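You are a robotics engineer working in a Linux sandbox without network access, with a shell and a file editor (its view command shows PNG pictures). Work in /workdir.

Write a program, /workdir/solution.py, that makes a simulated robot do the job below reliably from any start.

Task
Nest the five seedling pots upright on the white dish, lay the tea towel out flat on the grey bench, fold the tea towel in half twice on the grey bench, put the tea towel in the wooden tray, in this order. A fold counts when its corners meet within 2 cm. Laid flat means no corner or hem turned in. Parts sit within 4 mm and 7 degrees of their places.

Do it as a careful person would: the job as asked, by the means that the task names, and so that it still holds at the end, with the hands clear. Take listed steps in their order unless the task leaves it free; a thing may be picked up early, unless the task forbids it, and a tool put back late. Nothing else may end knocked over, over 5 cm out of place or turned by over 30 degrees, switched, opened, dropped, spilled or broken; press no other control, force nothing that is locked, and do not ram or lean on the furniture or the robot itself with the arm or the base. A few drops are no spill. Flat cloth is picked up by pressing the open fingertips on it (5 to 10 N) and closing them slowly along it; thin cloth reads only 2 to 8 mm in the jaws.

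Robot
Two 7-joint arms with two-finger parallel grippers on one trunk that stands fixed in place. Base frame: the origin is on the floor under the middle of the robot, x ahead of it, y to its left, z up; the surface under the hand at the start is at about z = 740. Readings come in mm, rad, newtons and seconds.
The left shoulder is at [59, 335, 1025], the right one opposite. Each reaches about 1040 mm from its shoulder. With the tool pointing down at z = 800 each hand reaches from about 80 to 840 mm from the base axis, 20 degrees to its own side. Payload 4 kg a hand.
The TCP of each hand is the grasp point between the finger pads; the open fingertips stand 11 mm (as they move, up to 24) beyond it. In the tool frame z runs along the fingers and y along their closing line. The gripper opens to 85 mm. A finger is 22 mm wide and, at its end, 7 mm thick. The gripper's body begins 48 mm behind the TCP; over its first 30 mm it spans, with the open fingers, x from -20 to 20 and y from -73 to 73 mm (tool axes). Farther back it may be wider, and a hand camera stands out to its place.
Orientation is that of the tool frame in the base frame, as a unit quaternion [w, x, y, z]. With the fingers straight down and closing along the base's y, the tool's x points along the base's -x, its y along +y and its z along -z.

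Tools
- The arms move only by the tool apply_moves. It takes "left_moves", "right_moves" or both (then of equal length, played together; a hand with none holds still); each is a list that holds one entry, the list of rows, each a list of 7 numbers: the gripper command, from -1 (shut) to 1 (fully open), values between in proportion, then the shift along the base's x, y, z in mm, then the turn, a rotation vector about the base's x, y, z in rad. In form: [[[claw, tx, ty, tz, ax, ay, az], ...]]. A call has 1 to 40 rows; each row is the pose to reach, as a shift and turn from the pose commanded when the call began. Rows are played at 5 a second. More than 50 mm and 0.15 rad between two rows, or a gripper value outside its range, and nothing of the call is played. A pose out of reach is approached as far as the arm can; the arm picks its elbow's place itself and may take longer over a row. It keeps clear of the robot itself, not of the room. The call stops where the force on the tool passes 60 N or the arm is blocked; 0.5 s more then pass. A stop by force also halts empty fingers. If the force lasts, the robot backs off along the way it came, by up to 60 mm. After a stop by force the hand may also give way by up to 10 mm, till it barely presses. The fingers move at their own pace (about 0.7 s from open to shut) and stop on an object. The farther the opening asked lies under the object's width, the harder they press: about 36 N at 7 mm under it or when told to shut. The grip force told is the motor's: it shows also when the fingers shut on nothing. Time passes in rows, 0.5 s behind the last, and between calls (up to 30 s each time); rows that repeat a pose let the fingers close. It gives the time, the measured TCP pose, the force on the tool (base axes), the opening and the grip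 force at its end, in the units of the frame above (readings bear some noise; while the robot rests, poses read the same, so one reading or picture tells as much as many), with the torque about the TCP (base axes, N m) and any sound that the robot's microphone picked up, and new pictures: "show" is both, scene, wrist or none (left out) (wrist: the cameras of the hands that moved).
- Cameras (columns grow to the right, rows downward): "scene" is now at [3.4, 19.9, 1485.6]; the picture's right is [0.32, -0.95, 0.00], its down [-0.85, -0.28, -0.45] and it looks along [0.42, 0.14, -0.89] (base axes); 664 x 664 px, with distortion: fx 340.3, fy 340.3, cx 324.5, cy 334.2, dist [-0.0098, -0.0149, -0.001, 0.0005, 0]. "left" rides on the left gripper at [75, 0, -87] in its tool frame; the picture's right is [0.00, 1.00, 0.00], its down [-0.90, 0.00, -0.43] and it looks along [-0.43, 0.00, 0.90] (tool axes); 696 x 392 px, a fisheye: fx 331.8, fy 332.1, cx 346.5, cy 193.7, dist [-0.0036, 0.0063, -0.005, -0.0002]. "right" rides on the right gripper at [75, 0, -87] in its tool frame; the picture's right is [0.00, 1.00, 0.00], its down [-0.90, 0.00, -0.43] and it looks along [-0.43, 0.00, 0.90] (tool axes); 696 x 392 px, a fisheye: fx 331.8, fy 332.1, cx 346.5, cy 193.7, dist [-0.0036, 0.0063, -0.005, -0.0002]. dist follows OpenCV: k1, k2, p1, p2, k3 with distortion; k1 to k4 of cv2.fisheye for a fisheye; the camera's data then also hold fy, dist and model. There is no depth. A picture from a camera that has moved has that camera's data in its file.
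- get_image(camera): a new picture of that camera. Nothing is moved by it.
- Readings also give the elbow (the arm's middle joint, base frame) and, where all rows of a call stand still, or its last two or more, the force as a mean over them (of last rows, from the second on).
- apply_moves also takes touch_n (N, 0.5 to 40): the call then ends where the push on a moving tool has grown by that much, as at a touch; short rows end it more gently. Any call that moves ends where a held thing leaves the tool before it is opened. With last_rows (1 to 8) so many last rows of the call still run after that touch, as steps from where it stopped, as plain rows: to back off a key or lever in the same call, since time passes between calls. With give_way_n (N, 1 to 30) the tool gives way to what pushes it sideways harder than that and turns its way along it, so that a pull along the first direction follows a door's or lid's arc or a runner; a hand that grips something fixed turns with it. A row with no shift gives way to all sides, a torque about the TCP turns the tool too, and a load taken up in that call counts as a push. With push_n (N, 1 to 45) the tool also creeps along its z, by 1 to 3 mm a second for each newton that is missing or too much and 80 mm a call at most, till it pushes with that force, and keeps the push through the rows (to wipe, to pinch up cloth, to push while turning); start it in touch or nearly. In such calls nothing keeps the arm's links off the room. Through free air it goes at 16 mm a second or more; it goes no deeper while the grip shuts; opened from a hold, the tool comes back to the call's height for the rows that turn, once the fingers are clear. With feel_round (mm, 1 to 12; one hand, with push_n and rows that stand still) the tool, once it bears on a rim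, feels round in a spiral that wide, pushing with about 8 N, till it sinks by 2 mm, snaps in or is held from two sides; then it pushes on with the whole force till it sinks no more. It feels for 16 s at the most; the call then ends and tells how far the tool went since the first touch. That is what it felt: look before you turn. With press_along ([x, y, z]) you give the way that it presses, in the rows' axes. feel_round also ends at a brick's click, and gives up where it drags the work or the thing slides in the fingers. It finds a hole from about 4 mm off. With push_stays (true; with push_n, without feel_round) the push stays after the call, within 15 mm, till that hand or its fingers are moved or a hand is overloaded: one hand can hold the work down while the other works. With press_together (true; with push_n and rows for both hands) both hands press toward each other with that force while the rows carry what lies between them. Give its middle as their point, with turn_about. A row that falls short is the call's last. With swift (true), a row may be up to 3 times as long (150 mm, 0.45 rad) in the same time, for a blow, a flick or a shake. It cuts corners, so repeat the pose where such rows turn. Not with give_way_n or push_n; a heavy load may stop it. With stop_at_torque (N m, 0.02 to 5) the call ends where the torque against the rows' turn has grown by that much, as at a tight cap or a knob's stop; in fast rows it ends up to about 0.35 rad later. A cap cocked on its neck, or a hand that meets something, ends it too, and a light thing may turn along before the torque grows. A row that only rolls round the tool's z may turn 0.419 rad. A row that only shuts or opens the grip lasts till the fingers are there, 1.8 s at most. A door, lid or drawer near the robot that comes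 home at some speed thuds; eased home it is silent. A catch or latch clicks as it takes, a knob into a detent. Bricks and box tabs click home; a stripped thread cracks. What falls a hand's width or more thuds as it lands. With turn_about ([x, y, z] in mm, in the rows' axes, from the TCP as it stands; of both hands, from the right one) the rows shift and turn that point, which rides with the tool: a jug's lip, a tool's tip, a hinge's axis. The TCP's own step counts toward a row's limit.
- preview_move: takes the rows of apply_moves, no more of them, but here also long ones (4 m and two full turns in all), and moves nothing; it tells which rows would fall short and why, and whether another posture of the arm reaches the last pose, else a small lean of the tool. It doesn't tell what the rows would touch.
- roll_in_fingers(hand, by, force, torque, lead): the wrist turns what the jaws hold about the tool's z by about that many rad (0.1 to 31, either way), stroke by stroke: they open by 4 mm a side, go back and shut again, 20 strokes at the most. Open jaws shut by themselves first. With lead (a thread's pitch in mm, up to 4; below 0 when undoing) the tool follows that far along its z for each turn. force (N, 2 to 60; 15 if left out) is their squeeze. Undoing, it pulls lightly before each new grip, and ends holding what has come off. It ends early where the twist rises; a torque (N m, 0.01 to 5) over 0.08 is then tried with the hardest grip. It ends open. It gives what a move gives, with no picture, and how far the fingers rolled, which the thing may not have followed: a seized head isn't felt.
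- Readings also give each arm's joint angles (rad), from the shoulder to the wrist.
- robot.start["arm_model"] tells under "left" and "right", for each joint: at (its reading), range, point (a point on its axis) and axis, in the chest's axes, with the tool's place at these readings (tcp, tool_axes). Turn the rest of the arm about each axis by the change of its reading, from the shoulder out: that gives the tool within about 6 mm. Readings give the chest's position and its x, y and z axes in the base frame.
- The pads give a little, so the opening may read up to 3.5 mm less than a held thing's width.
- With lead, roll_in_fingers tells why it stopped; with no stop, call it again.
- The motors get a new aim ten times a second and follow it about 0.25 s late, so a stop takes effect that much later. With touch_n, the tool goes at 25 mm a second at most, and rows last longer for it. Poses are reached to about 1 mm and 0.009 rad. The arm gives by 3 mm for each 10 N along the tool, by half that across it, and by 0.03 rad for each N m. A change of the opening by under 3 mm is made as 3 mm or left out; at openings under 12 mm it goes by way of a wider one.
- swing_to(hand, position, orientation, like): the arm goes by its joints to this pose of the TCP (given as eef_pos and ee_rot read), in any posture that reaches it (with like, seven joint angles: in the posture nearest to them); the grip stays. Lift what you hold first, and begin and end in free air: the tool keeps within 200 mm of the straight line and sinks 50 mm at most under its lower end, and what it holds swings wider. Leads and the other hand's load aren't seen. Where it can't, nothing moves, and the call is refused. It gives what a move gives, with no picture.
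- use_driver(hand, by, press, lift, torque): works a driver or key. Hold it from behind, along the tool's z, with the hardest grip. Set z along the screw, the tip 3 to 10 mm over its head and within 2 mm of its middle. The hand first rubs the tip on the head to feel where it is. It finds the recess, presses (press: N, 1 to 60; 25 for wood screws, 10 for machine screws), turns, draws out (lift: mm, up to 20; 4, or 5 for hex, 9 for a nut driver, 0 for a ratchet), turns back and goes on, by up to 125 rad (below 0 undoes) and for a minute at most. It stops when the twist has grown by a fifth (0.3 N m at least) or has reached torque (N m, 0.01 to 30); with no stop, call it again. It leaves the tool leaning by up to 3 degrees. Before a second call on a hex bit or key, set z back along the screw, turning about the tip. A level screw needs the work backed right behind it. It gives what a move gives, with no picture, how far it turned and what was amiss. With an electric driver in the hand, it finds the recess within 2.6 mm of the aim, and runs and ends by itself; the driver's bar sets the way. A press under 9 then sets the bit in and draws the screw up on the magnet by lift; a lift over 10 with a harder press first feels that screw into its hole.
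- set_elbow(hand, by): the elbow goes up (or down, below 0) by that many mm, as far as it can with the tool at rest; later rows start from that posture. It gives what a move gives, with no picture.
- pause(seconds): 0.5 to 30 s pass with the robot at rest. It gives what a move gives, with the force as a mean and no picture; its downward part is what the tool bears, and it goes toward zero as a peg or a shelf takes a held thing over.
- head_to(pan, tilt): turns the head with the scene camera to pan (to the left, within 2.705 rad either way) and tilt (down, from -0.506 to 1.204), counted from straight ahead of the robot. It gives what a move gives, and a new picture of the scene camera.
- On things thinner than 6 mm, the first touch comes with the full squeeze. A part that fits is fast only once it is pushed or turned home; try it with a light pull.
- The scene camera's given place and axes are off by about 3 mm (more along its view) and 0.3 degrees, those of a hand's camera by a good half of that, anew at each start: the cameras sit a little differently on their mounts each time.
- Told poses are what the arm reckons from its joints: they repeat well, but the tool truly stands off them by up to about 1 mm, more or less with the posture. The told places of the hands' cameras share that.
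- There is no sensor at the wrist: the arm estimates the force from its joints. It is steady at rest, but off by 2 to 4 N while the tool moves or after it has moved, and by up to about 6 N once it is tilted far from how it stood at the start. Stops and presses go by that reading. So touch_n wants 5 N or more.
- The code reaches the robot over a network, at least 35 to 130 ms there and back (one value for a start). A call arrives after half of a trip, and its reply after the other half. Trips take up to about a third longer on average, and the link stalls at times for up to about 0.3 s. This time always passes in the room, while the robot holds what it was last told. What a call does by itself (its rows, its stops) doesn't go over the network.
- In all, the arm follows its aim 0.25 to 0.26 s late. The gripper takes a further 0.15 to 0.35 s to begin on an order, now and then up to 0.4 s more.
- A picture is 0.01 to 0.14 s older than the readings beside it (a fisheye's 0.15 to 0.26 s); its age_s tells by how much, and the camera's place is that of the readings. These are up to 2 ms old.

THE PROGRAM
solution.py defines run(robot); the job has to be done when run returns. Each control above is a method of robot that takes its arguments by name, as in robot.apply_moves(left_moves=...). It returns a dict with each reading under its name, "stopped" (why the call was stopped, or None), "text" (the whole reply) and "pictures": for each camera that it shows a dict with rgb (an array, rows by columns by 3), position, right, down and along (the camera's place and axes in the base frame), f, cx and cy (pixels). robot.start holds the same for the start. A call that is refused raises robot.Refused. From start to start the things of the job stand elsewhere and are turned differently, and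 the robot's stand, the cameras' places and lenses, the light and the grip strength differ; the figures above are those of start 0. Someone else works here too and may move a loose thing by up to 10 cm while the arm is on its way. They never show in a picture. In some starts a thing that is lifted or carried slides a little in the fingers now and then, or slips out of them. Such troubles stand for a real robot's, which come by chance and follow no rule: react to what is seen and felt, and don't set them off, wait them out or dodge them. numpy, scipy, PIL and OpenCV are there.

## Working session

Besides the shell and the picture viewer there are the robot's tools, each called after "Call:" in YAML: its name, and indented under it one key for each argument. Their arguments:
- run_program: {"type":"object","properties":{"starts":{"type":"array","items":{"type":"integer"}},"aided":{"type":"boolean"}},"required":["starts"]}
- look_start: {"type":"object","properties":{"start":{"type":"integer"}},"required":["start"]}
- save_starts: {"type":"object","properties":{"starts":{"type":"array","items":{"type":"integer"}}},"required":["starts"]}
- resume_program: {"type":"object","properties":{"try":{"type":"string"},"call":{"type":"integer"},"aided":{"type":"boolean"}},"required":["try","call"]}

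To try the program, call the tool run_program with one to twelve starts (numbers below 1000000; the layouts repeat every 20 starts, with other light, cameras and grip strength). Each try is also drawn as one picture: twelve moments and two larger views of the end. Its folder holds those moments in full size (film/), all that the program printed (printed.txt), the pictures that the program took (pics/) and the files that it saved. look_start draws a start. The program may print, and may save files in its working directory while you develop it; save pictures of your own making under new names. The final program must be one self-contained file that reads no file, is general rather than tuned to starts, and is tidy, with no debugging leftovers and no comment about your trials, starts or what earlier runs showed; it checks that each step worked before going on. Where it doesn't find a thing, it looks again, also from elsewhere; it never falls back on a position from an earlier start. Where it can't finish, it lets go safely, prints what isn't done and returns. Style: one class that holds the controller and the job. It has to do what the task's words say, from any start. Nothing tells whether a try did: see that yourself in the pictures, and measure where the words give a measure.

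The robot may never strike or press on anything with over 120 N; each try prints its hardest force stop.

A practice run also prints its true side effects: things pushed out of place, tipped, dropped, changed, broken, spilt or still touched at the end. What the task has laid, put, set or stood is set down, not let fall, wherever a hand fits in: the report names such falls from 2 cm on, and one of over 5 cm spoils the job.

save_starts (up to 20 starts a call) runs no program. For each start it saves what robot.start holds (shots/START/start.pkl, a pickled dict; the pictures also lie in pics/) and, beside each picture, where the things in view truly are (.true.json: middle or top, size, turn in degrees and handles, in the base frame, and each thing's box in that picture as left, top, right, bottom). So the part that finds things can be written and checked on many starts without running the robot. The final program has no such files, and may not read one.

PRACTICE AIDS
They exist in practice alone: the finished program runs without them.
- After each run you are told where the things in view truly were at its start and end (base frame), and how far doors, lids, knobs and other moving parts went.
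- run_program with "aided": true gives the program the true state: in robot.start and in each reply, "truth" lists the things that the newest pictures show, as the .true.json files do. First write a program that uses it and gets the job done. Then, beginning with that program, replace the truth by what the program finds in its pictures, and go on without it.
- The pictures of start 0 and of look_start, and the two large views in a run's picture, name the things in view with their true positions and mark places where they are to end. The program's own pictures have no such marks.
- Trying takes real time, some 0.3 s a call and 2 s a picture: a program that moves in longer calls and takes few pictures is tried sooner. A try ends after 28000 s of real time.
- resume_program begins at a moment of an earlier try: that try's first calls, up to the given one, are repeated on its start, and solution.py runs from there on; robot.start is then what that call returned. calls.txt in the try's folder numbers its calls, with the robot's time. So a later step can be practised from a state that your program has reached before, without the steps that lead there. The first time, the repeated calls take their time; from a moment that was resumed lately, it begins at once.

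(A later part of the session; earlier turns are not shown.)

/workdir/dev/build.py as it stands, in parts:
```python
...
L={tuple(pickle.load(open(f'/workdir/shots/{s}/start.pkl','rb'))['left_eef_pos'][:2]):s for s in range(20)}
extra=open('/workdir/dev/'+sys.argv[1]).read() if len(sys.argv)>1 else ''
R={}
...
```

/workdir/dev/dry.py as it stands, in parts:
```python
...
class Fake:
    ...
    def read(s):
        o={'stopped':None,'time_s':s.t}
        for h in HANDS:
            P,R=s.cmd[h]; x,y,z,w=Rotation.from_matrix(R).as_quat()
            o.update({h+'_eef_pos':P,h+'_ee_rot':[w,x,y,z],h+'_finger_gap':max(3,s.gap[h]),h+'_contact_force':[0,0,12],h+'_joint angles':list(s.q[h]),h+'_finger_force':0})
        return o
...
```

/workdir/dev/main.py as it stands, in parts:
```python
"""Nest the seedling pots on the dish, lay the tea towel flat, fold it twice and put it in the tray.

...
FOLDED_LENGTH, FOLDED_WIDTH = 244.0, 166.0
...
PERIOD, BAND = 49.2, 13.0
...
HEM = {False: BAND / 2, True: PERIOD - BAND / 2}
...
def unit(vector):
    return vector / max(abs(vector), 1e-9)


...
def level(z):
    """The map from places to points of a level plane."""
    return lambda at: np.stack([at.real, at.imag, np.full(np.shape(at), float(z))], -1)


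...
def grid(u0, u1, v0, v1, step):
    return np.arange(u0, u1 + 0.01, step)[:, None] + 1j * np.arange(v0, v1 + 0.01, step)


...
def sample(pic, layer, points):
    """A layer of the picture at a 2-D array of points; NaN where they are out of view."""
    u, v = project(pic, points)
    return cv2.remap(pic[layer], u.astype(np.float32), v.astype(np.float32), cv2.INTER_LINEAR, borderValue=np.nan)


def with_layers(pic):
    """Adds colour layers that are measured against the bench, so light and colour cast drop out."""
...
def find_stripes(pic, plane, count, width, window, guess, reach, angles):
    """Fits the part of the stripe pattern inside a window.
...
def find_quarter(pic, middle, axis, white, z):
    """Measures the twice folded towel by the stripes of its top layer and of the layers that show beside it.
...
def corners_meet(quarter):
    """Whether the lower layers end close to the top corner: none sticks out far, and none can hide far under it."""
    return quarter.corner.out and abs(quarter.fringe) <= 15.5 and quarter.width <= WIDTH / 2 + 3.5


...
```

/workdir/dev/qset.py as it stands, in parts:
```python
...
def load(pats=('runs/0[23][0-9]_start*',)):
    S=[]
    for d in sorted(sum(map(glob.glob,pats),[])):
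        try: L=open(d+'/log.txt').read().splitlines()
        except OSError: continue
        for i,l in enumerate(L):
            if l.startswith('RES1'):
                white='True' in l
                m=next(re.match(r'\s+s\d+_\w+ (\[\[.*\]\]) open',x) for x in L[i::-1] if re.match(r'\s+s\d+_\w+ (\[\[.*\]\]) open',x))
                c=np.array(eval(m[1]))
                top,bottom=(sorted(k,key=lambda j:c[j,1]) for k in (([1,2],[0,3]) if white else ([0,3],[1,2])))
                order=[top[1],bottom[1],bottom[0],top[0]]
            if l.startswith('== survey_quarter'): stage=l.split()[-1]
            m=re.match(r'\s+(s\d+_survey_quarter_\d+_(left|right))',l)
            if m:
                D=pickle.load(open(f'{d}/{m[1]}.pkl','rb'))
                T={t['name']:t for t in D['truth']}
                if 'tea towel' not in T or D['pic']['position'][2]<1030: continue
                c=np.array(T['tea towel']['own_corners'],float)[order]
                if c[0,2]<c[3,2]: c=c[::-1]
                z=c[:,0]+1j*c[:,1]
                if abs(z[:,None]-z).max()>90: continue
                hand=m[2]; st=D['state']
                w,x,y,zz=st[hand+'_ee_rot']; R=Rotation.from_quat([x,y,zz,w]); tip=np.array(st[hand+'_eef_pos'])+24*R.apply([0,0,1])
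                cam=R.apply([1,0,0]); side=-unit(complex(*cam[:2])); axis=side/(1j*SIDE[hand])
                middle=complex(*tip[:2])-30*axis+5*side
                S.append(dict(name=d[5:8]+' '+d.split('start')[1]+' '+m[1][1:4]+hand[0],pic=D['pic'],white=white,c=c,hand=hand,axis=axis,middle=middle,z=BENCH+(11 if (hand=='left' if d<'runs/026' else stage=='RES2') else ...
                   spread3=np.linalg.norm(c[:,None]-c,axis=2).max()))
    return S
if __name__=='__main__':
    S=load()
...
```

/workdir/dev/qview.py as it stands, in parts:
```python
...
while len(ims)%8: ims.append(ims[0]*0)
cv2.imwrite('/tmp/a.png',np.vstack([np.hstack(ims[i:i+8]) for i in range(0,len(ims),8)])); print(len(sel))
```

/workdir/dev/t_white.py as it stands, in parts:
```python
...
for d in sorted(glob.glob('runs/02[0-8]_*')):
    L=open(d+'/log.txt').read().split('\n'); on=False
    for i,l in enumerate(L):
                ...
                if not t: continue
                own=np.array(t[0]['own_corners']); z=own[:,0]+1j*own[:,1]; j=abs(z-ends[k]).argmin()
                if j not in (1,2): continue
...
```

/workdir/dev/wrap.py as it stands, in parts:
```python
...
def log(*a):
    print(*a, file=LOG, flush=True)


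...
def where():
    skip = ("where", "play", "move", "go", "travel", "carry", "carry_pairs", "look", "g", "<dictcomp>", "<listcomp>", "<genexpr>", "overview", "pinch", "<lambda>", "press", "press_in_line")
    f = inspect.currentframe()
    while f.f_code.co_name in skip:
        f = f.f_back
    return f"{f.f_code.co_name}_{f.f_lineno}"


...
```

```bash
cd /workdir && cat > dev/qall.py <<'E'
import sys,glob,re,pickle,numpy as np,cv2
sys.path.insert(0,'/workdir/dev')
import main as M
def cases(pats):
    for pat in pats:
      for d in sorted(glob.glob(pat)):
        L=open(d+'/log.txt').read().splitlines()
        for i,l in enumerate(L):
            m=re.match(r'== survey_quarter (RES\d) (\S+) (\S+)',l)
            if not m: continue
            name=[x.split()[0] for x in L[i:i+8] if 'survey_quarter_' in x and x.strip().startswith('s')]
            res=[x for x in L[i:i+12] if x.startswith('RES')]
            if not name or not res: continue
            r=re.match(r'RES\d spread (\S+) (\(.*?\)) z (\[.*?\]) (.)(.*)',res[0])
            if not r: continue
            yield dict(d=d,stage=m[1],middle=complex(m[2]),axis=np.exp(1j*np.radians(float(m[3][1:]))),file=d+'/'+name[0]+'.pkl',spread=float(r[1]),offs=r[2],z=r[3],white=r[4]=='W',rest=r[5])
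def load(c):
    p=pickle.load(open(c['file'],'rb')); c['pic']=M.with_layers(p['pic'])
    t=[t for t in p['truth'] if t['name']=='tea towel']; c['own']=np.array(t[0]['own_corners']) if t else None
    return c
def view(c,s=0.5):
    z=751 if c['stage']=='RES2' else 757
    cells=M.grid(-150,165,-115,135,s)
    im=M.sample(c['pic'],'colour',M.level(z)(c['middle']+c['axis']*cells))
    im=np.nan_to_num(im); im=np.clip(im*235/np.percentile(im,98),0,255).astype(np.uint8)[::-1,::-1,::-1].copy()
    if c['own'] is not None:
        for o in c['own']:
            q=(complex(o[0],o[1])-c['middle'])/c['axis']
            cv2.circle(im,(int((135-q.imag)/s),int((165-q.real)/s)),3,(0,0,255),-1)
    cv2.putText(im,f"{c['d'][5:8]}.{c['d'][-3:]} {c['stage']} {c['spread']} {c['rest'][:28]}",(4,im.shape[0]-8),0,0.5,(0,0,255),1)
    return im
if __name__=='__main__':
    cs=[load(c) for c in cases(['runs/031_*','runs/032_*']) if 'MEET' in c['rest'] and c['spread']>20.2]
    ims=[view(c,0.6) for c in cs]
    while len(ims)%4: ims.append(ims[0]*0)
    cv2.imwrite('/tmp/a.png',np.vstack([np.hstack(ims[i:i+4]) for i in range(0,len(ims),4)]))
    for c in cs: print(c['d'],c['stage'],c['spread'],c['offs'],c['z'],c['rest'])
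E
python dev/qall.py; grep -n -B12 -A8 -E "STOP.*(blocked)" runs/032_start230/log.txt | cut -c1-330
```

```text
runs/031_start201 RES3 20.6 (-15.0+14.0j, -5.0+17.0j, -4.0+17.0j) [758 762 754 747]  fringe 0.0+14.0j w 152.0 out True MEET T err 2.9-2.2j T 135.9+54.2j
runs/031_start210 RES2 118.1 (-85.0+82.0j, -79.0+10.0j, -21.0+15.0j) [741 757 741 741]  fringe 0.0+13.0j w 152.0 out True MEET T err 0.6-1.3j T 119.9+91.3j
runs/031_start216 RES2 23.3 (-1.0+1.0j, -10.0+21.0j, 0.0+0.0j) [762 757 745 741]  fringe 0.0+15.0j w 163.0 out True MEET T err -4.6+0.6j T 128.9+70.6j
runs/031_start219 RES2 22.5 (-2.0-4.0j, -19.0+9.0j, -22.0+1.0j) [749 747 743 741]  fringe 0.0+10.0j w 165.0 out True MEET T err -3.7+1.7j T 112.3+72.6j
runs/031_start219 RES3 21.5 (0.0-3.0j, -1.0+18.0j, -2.0+17.0j) [777 774 760 757]  fringe 0.0+13.0j w 156.0 out True MEET T err -17.0-2.2j T 143.9+64.1j
runs/031_start219 RES3 20.6 (1.0-4.0j, -0.0+17.0j, -2.0+15.0j) [773 770 753 749]  fringe 0.0+14.0j w 156.0 out True MEET T err -13.0-0.9j T 136.4+64.0j
runs/032_start226 RES2 39.0 (-7.0+13.0j, -18.0-2.0j, -13.0-26.0j) [751 743 741 741]  fringe 0.0+10.0j w 160.0 out True MEET T err -1.1+2.9j T 129.9+82.0j
runs/032_start226 RES3 41.9 (-5.0+10.0j, 13.0-6.0j, 15.0-26.0j) [758 747 751 747]  fringe 8.0+10.0j w 171.0 out True MEET T err <81.0 T 122.0+64.1j
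runs/032_start227 RES2 27.2 (-5.0+8.0j, 2.0+4.0j, 6.0-18.0j) [750 749 744 741]  fringe 2.0+6.0j w 162.0 out True MEET T err -1.2-0.7j T 118.3+96.7j
runs/032_start231 RES2 23.0 (-2.0-1.0j, -19.0-2.0j, -22.0-5.0j) [752 749 742 741]  fringe <89.9 w 169.0 out True MEET T err 0.8+1.3j T 129.0+77.3j
runs/032_start231 RES3 20.4 (<-90.0, -20.0-5.0j, -14.0-5.0j) [755 753 748 747]  fringe <89.9 w 166.0 out True MEET T err 0.8+2.8j T 131.7+71.8j
196-    s042_find_tip_881_right [[494, 20, 1121], [535, -4, 1544], [604, 48, 1315], [538, 19, 1045]] open 0.11
197-270s/646 find_tip_880 | l 539.3-0.5j z1530.5 F[-2.9,-4.2,1.8] gap 2.4 gf 17 J[2.1,-0.2,0.9,1.3,1.2,0.8,-1.0] 
198-    s043_find_tip_881_right [[495, 20, 1082], [534, -5, 1505], [601, 49, 1275], [536, 20, 1006]] open 0.11
199-271s/650 find_tip_880 | l 540.5+0.4j z1489.6 F[-3.3,-5.2,1.8] gap 2.4 gf 17 J[2.0,-0.2,0.9,1.5,1.4,0.8,-1.1] 
200-    s044_find_tip_881_right [[496, 19, 1041], [536, -4, 1464], [602, 50, 1235], [537, 18, 965]] open 0.11
201-      lowest_tip -> (537.4, 18.6, 965.9)
202-274s/656 take_lowest_903 | r 539.6+39.9j z987.4 F[-1.8,-2.9,3.3] gap 85.3 gf 0 J[-0.1,1.0,-0.3,1.8,-1.6,1.3,2.8] 
203-277s/660 take_lowest_904 | r 539.4+41.1j z987.2 F[-2.0,-3.2,3.9] gap 0.0 gf 32 J[-0.1,1.0,-0.3,1.8,-1.6,1.3,2.8] 
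204-278s/664 take_lowest_911 | r 539.4+41.1j z987.1 F[-2.0,-3.2,4.0] gap 85.3 gf 0 J[-0.1,1.0,-0.3,1.8,-1.6,1.3,2.8] 
205-281s/668 take_lowest_912 | r 528.7-101.4j z986.5 F[-0.6,-1.5,4.1] gap 85.3 gf 0 J[-0.4,0.9,-0.2,1.8,-1.4,1.5,2.7] 
206-282s/673 take_lowest_896 | l 539.7-0.9j z1578.3 F[-5.0,-6.6,-7.1] gap 2.4 gf 17 J[2.2,-0.1,1.1,1.1,1.0,0.8,-0.7] 
207-284s/679 hoist_869 | l 541.7+1.5j z1603.1 F[-3.4,-7.9,-14.6] gap 2.4 gf 17 J[2.5,-0.4,1.1,0.9,0.9,0.9,-0.2] 
208:287s/686 find_tip_875 | r 494.0-136.3j z956.1 F[-1.0,0.4,15.9] gap 84.8 gf 0 J[-0.5,1.0,-0.2,2.1,-1.4,1.4,3.0] MISS 34 STOP stopped in row 5 (left hand): the arm was blocked; the commanded pose is now the measured 
209-== let_go <run_path>.Trouble: stopped in row 5 (left hand): the arm was blocked; the commanded pose is now the measured one t=287
210-289s/690 let_go_1239 | r 493.2-134.9j z956.2 F[-1.1,0.5,15.9] gap 69.6 gf 0 J[-0.5,1.0,-0.3,2.1,-1.4,1.4,3.0] 
211-291s/694 withdraw_1253 | r 493.3-133.2j z961.4 F[0.0,0.3,14.2] gap 84.8 gf 0 J[-0.5,1.0,-0.3,2.1,-1.4,1.4,3.0] 
212:294s/700 park_560 | r 468.7-393.4j z992.5 F[1.4,8.8,15.0] gap 85.3 gf 0 J[-0.5,0.4,0.1,1.7,-0.6,1.4,2.0] MISS 168 STOP stopped in row 11 (left hand): the arm was blocked; the commanded pose is now the measured
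213-294s/701 withdraw_1253 | r 468.7-392.8j z992.1 F[1.1,8.6,15.1] gap 85.3 gf 0 J[-0.5,0.4,0.1,1.7,-0.6,1.4,2.0] 
214-296s/705 park_560 | r 459.6-480.4j z1003.5 F[-0.5,-1.1,2.0] gap 85.3 gf 0 J[-0.4,0.4,0.2,1.5,-0.3,1.4,1.9] MISS 80 STOP stopped in row 6 (left hand): the force on the tool passed its limit at 60 N (the readings
215-297s/709 withdraw_1253 | r 460.0-480.5j z1003.4 F[-0.7,-1.4,1.7] gap 85.3 gf 0 J[-0.4,0.4,0.2,1.5,-0.3,1.4,1.9] 
216-299s/710 park_560 | r 450.3-559.9j z1000.3 F[0.8,0.5,0.8] gap 85.3 gf 0 J[-0.4,0.4,0.2,1.5,-0.1,1.3,1.8] 
217-301s/711 hoist_869 | l 540.0+0.2j z1484.8 F[-1.5,-2.2,-0.1] gap 0.0 gf 0 J[2.4,-0.8,1.0,1.3,0.6,0.7,0.2] 
218-302s/713 withdraw_1253 | l 540.1+0.3j z1484.8 F[-1.3,-1.6,0.0] gap 85.3 gf 0 J[2.4,-0.8,1.0,1.3,0.6,0.7,0.2] 
219-307s/716 park_560 | l 450.0+560.1j z999.5 F[-1.6,-1.3,0.9] gap 85.3 gf 0 J[1.8,-1.0,1.4,1.5,1.0,1.8,0.9] 
220-    s045_locate_tray_569_scene [[357, -270, 747], [327, 89, 770], [472, -133, 749], [469, -64, 741]] open 0.31
```

View /tmp/a.png

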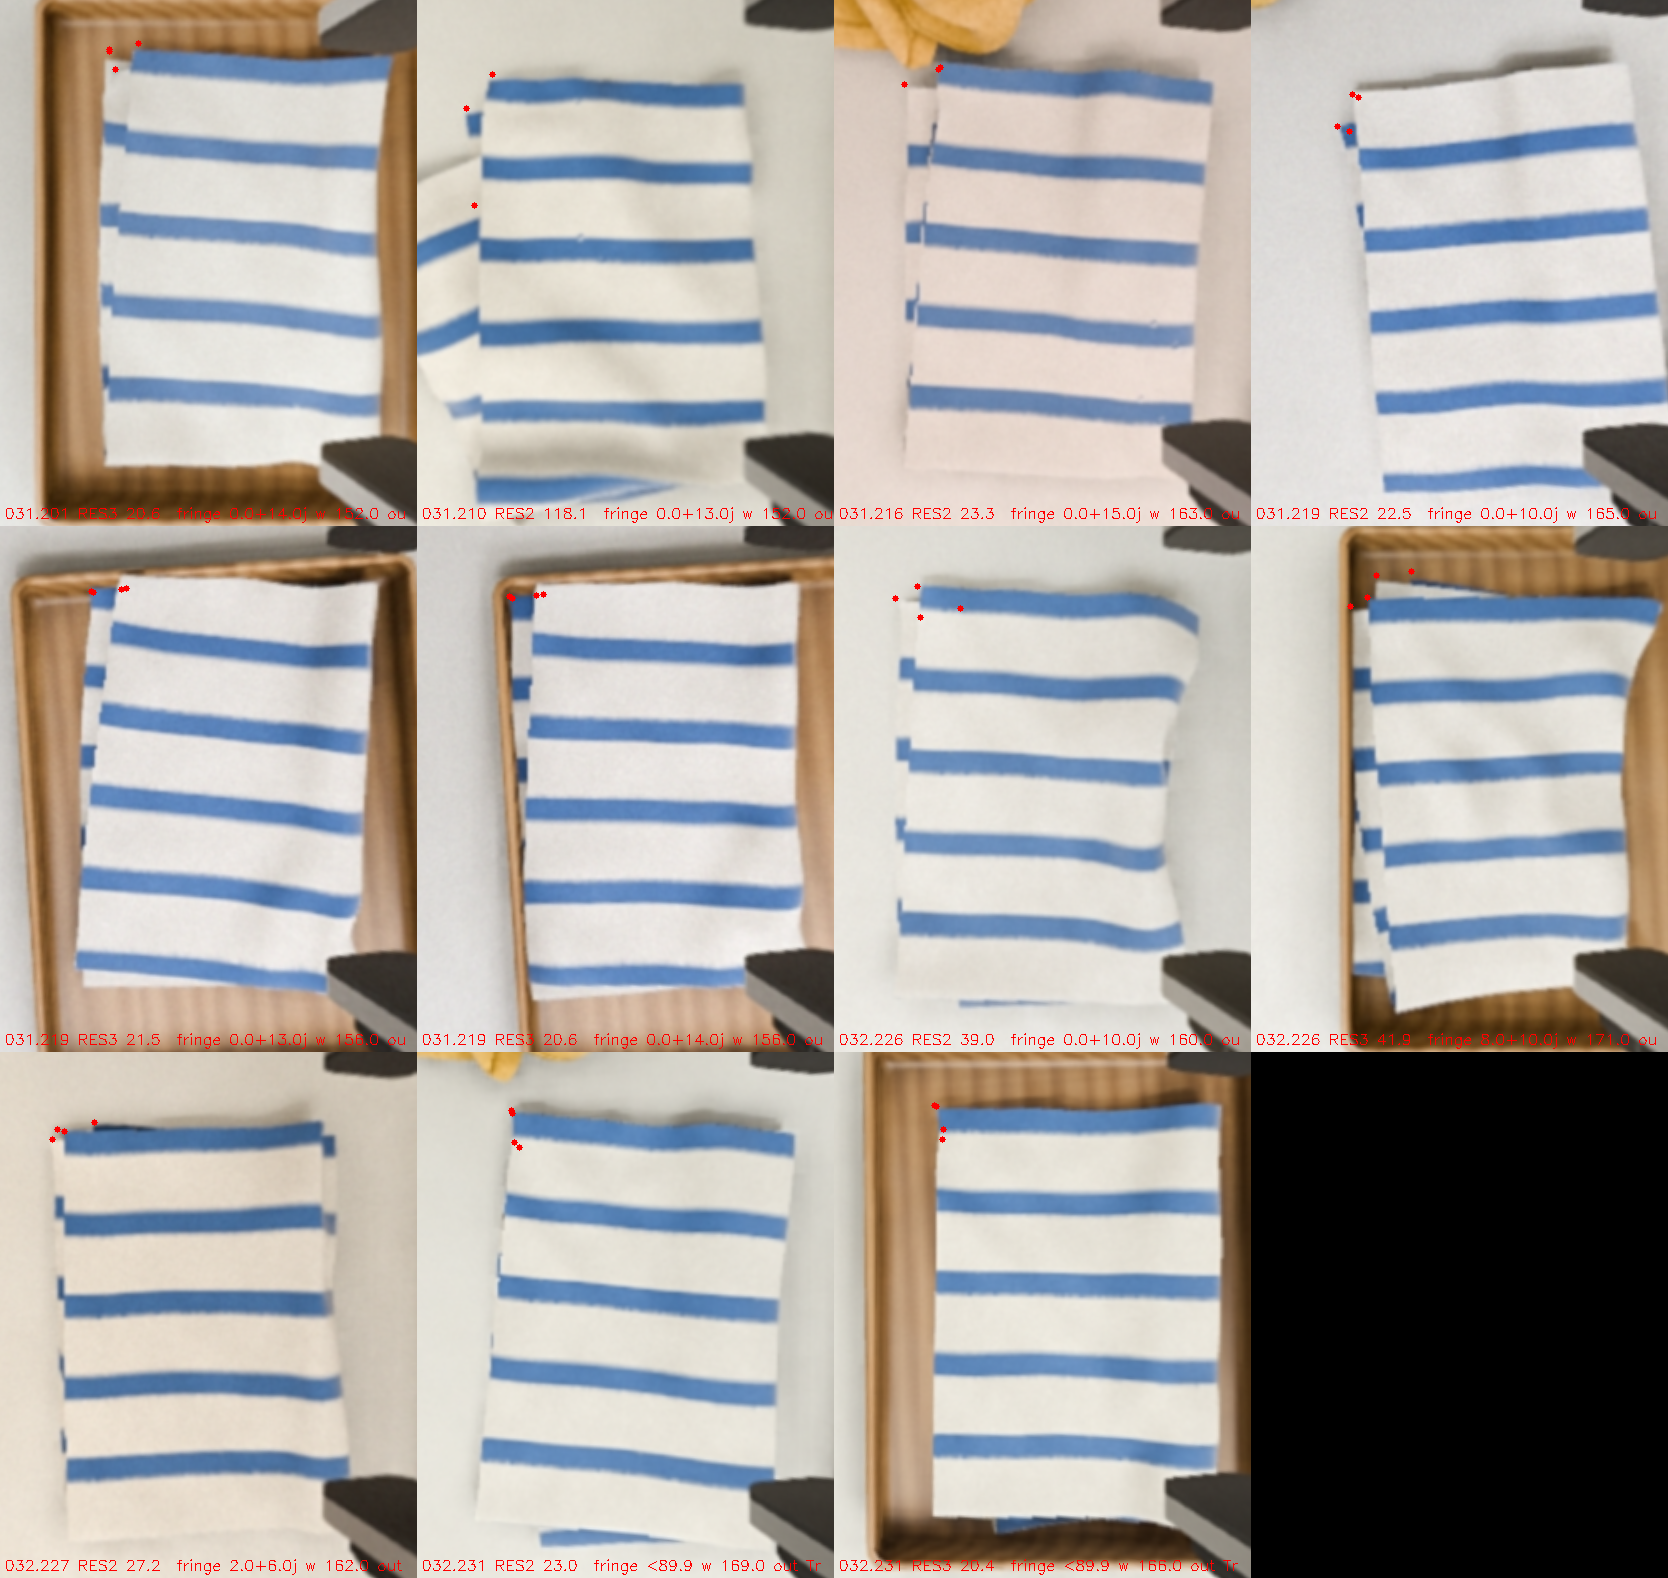

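```bash
cd /workdir && ls runs/*/*survey_quarter*.pkl | cut -c6-8 | sort | uniq -c; for r in 025 026 027 028 029; do grep -h -m2 -A3 -E "survey_quarter" runs/${r}_*/log.txt | grep -E "survey_quarter|^RES" | head -3 | cut -c1-200; done; cat > /tmp/v.py <<'E'
import sys; sys.path.insert(0,'/workdir/dev')
from qall import *
cs=[load(c) for c in cases(['runs/031_*','runs/032_*']) if 'MEET' in c['rest'] and c['spread']<=20.2]
ims=[view(c,1.0) for c in cs]
while len(ims)%8: ims.append(ims[0]*0)
cv2.imwrite('/tmp/a.png',np.vstack([np.hstack(ims[i:i+8]) for i in range(0,len(ims),8)]))
print(len(cs))
E
python /tmp/v.py
```

```text
     54 019
     36 020
     36 021
     28 022
     44 023
     23 025
     53 026
     37 027
     19 028
     59 031
     18 032
== survey_quarter left
314s/886 survey_quarter_982 | l 383.4+74.8j z949.6 F[-0.5,-2.6,-2.0] gap 85.2 gf 0 J[0.3,0.2,-0.3,1.9,-0.2,0.9,1.0] 
    s043_survey_quarter_984_left [[478, 166, 746], [480, 151, 753], [476, 167, 743], [471, 172, 745]] open 0.26
== survey_quarter RES2
597s/1405 survey_quarter_999 | r 384.5+88.6j z949.2 F[2.2,0.3,0.5] gap 85.1 gf 0 J[0.2,0.6,-0.9,1.5,0.4,1.0,0.5] 
    s069_survey_quarter_1000_right [[464, 179, 744], [464, 172, 741], [493, 121, 751], [462, 175, 759]] open 0.24
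== survey_quarter RES2
397s/893 survey_quarter_1014 | r 380.8+83.4j z950.7 F[0.8,-0.6,-1.5] gap 85.2 gf 0 J[0.2,0.7,-1.1,1.5,0.5,1.1,0.4] 
    s039_survey_quarter_1015_right [[476, 163, 745], [479, 145, 746], [471, 163, 741], [468, 168, 744]] open 0.26
== survey_quarter RES2 418.1+69.8j <12.4
465s/1194 survey_quarter_1103 | r 442.8+85.6j z949.1 F[-0.4,-1.9,-2.3] gap 85.3 gf 0 J[0.1,0.9,-1.2,1.3,0.7,1.3,0.5] 
    s059_survey_quarter_1104_right [[492, 207, 746], [428, 239, 743], [488, 189, 741], [512, 187, 741]] open 0.3
36
```

View /tmp/a.png

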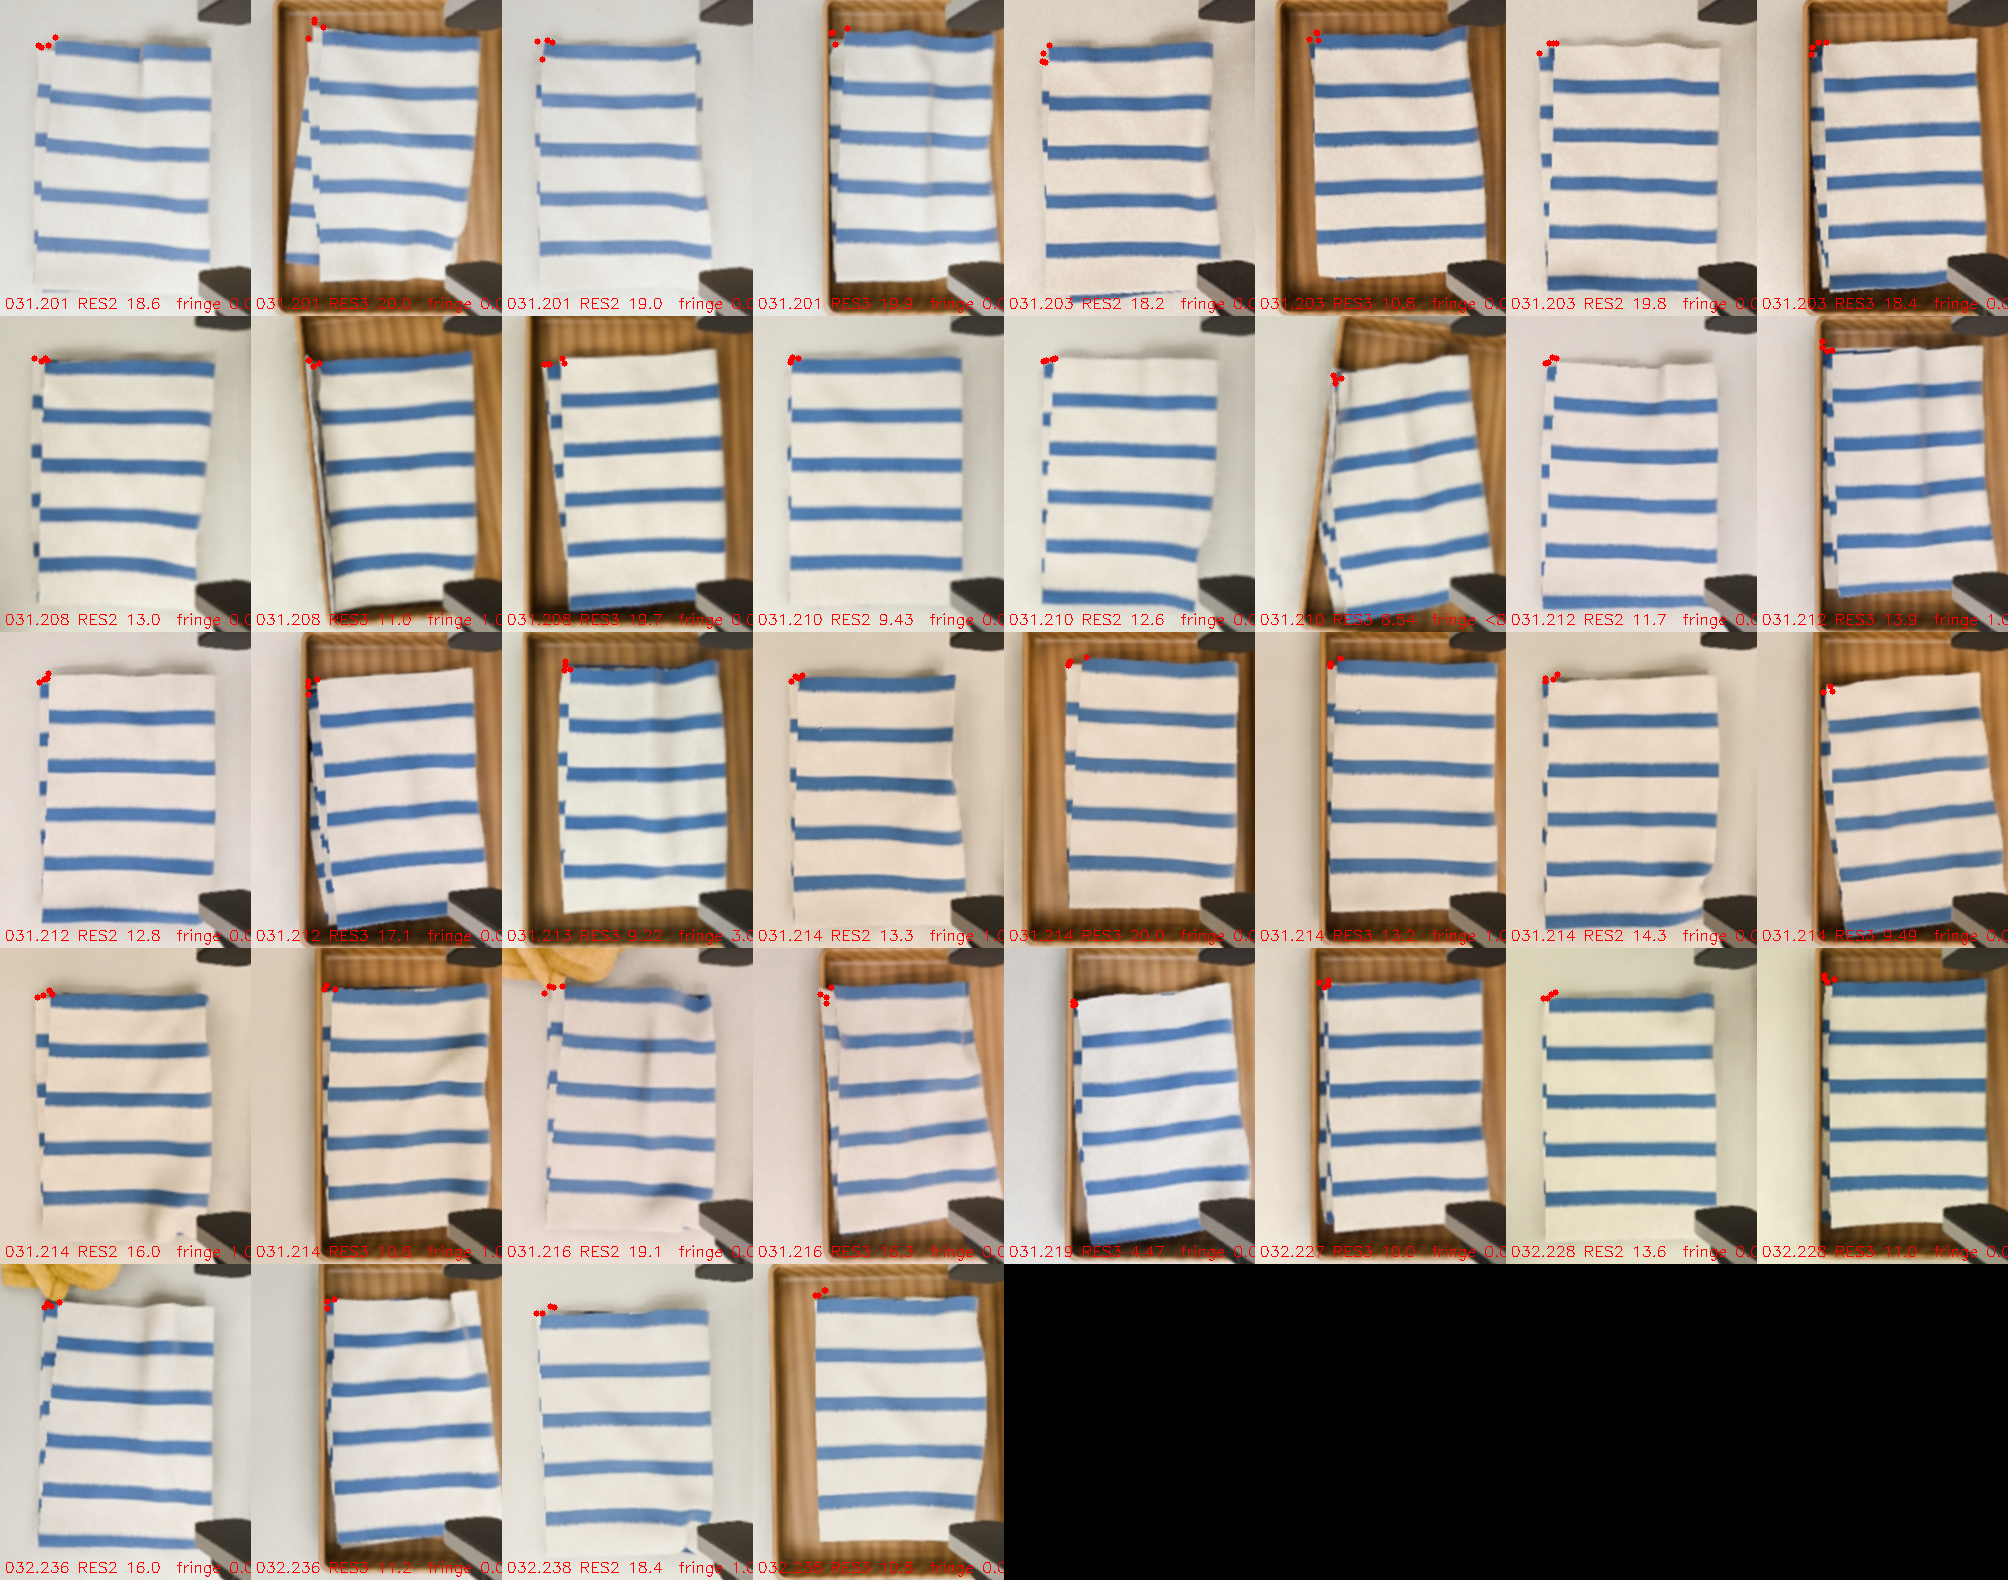

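```bash
cd /workdir && cat > dev/qset.py <<'E'
import sys,glob,pickle,numpy as np
sys.path.insert(0,'/workdir/dev')
import main as M
from multiprocessing import Pool
def one(f):
    p=pickle.load(open(f,'rb'))
    t=[t for t in p['truth'] if t['name']=='tea towel']
    if not t: return
    own=np.array(t[0]['own_corners']); c=own[:,0]+1j*own[:,1]; mid=complex(*t[0]['middle'][:2]) if 'middle' in t[0] else None
    tray=[x for x in p['truth'] if x['name'] in('linen tray',)]
    pic=M.with_layers(p['pic'])
    med=complex(np.median(c.real),np.median(c.imag))
    axis=M.unit((med-mid)/(122+82j))
    intray=own[:,2].min()>745 and mid.imag<20
    z=757 if intray else 751
    best=None
    for white in (True,False):
        try: q=M.find_quarter(pic,mid,axis,white,z)
        except M.Trouble: continue
        k=[1,2] if white else [0,3]
        e=abs(c[k]-q.corner.at).min()-0.8*(own[k,2].max()-own[:,2].max())
        if best is None or e<best[0]: best=e,white,q
    return dict(f=f,own=own,c=c,middle=mid,axis=axis,z=z,intray=intray,spread=abs(c[:,None]-c).max(),best=best and (best[0],best[1]))
if __name__=='__main__':
    fs=sorted(f for f in glob.glob('runs/*/*survey_quarter*.pkl') if f[5:8]>='021')
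    R=[r for r in Pool(8).map(one,fs) if r]
    pickle.dump(R,open('/tmp/qset.pkl','wb'))
    print(len(R),sum(r['best'] is not None for r in R),sum(r['best'] is not None and r['best'][0]<12 for r in R))
E
time python dev/qset.py
cat > dev/qfeat.py <<'E'
import sys,pickle,numpy as np
sys.path.insert(0,'/workdir/dev')
from main import *
from multiprocessing import Pool
def feat(r):
    pic=with_layers(pickle.load(open(r['f'],'rb'))['pic']); white=r['best'][1]; middle,axis,z=r['middle'],r['axis'],r['z']
    q=find_quarter(pic,middle,axis,white,z)
    guess = middle + axis * (FOLDED_LENGTH / 2 - HEM[white] - 97.5)
    end, back, quality = find_stripes(pic, level(z), 5, FOLDED_WIDTH, (-30, 225, -20, FOLDED_WIDTH + 20), guess, 21, np.angle(-axis) + np.arange(-4, 5) * 0.05)
    cells = grid(-HEM[white] - 35, 290-HEM[white], -70, 200, 1.0)
    blue = sample(pic, "blue", level(z)(end + back * cells)) > 0.5
    along, across = cells.real[:, 0] + HEM[white], cells.imag[0]
    stripes = [blue[abs(cells.real[:, 0] - k * PERIOD) <= 4].mean(0) > 0.4 for k in range(4)]
    folds = np.array([across[stripe].max() + 0.5 for stripe in stripes])
    x=HEM[white] + PERIOD * np.arange(4)
    slope,fold=np.polyfit(x,folds,1); bend=abs(folds-slope*x-fold).max()
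    edge = across[~stripes[0] & (across < 30)].max(initial=-50) + 0.5
    wide=ndimage.binary_opening(blue,np.ones((1,8)))[:,(across>0)&(across<150)].any(1)
    tail=along[wide].max()
    tall=ndimage.binary_opening(blue,np.ones((5,1)))
    reach=across[tall[(along<x[1]+12)].any(0)].max()+0.5-max(folds[:2])
    stray=edge-across[tall[along<130].any(0)].min()
    # straightness of the first two stripes
    wav=0
    for k in (0,1):
        rows=abs(cells.real[:,0]-k*PERIOD)<=20
        b=blue[rows][:,(across>edge+6)&(across<folds[k]-3)]
        last=np.where(b,cells.real[rows][:,:1],-99).max(0)
        wav=max(wav,np.ptp(last[last>-99]))
    off=np.round((r['c']-q.corner.at)/-back)
    return dict(r,white=white,meet=bool(corners_meet(q)),fringe=q.fringe,w=q.width,quality=quality,bend=bend,tail=tail,reach=reach,stray=stray,wav=wav,off=off,slope=slope)
if __name__=='__main__':
    R=[r for r in pickle.load(open('/tmp/qset.pkl','rb')) if r['best'] and r['best'][0]<15]
    F=Pool(8).map(feat,R); pickle.dump(F,open('/tmp/qfeat.pkl','wb'))
    for r in sorted([r for r in F if r['meet']],key=lambda r:(r['intray'],-r['spread'])):
        print(r['f'][5:8],r['f'][14:22],'T' if r['intray'] else 'b','BW'[r['white']],f"{r['spread']:5.1f} fr {r['fringe'].real:2.0f} {r['fringe'].imag:2.0f} w{r['w']:.0f} q{r['quality']:.2f} bend{r['bend']:4.1f} tail{r['tail']:.0f} rch{r['reach']:3.0f} str{r['stray']:3.0f} wav{r['wav']:3.0f}", ' '.join(f'{o.real:.0f}{o.imag:+.0f}' for o in r['off']) if r['spread']>18 else '')
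E
python dev/qfeat.py
```

```text
multiprocessing.pool.RemoteTraceback: 
"""
Traceback (most recent call last):
  File "/workdir/dev/qset.py", line 13, in one
    axis=M.unit((med-mid)/(122+82j))
                 ~~~^~~~
TypeError: unsupported operand type(s) for -: 'complex' and 'NoneType'
"""

The above exception was the direct cause of the following exception:

Traceback (most recent call last):
  File "/workdir/dev/qset.py", line 26, in <module>
    R=[r for r in Pool(8).map(one,fs) if r]
                  ~~~~~~~~~~~^^^^^^^^
TypeError: unsupported operand type(s) for -: 'complex' and 'NoneType'

real	0m1.061s
user	0m1.128s
sys	0m0.326s
Traceback (most recent call last):
  File "/workdir/dev/qfeat.py", line 33, in <module>
    R=[r for r in pickle.load(open('/tmp/qset.pkl','rb')) if r['best'] and r['best'][0]<15]
                                                             ~^^^^^^^^
KeyError: 'best'
```

```bash
cd /workdir && python - <<'E'
import pickle,glob
p=pickle.load(open(glob.glob('runs/032_start238/*survey_quarter*')[0],'rb'))
print([t for t in p['truth'] if 'towel' in t['name']])
E
```

```text
[{'name': 'tea towel', 'centre': [412.0, 88.0, 745.0], 'corners': [[277.0, 160.0, 744.0], [293.0, 11.0, 755.0], [533.0, 12.0, 744.0], [523.0, 184.0, 748.0]], 'top_z': 767.0, 'own_corners': [[523.0, 178.0, 751.0], [523.0, 184.0, 748.0], [530.0, 171.0, 745.0], [530.0, 167.0, 742.0]], 'lies_open': 0.25}]
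```

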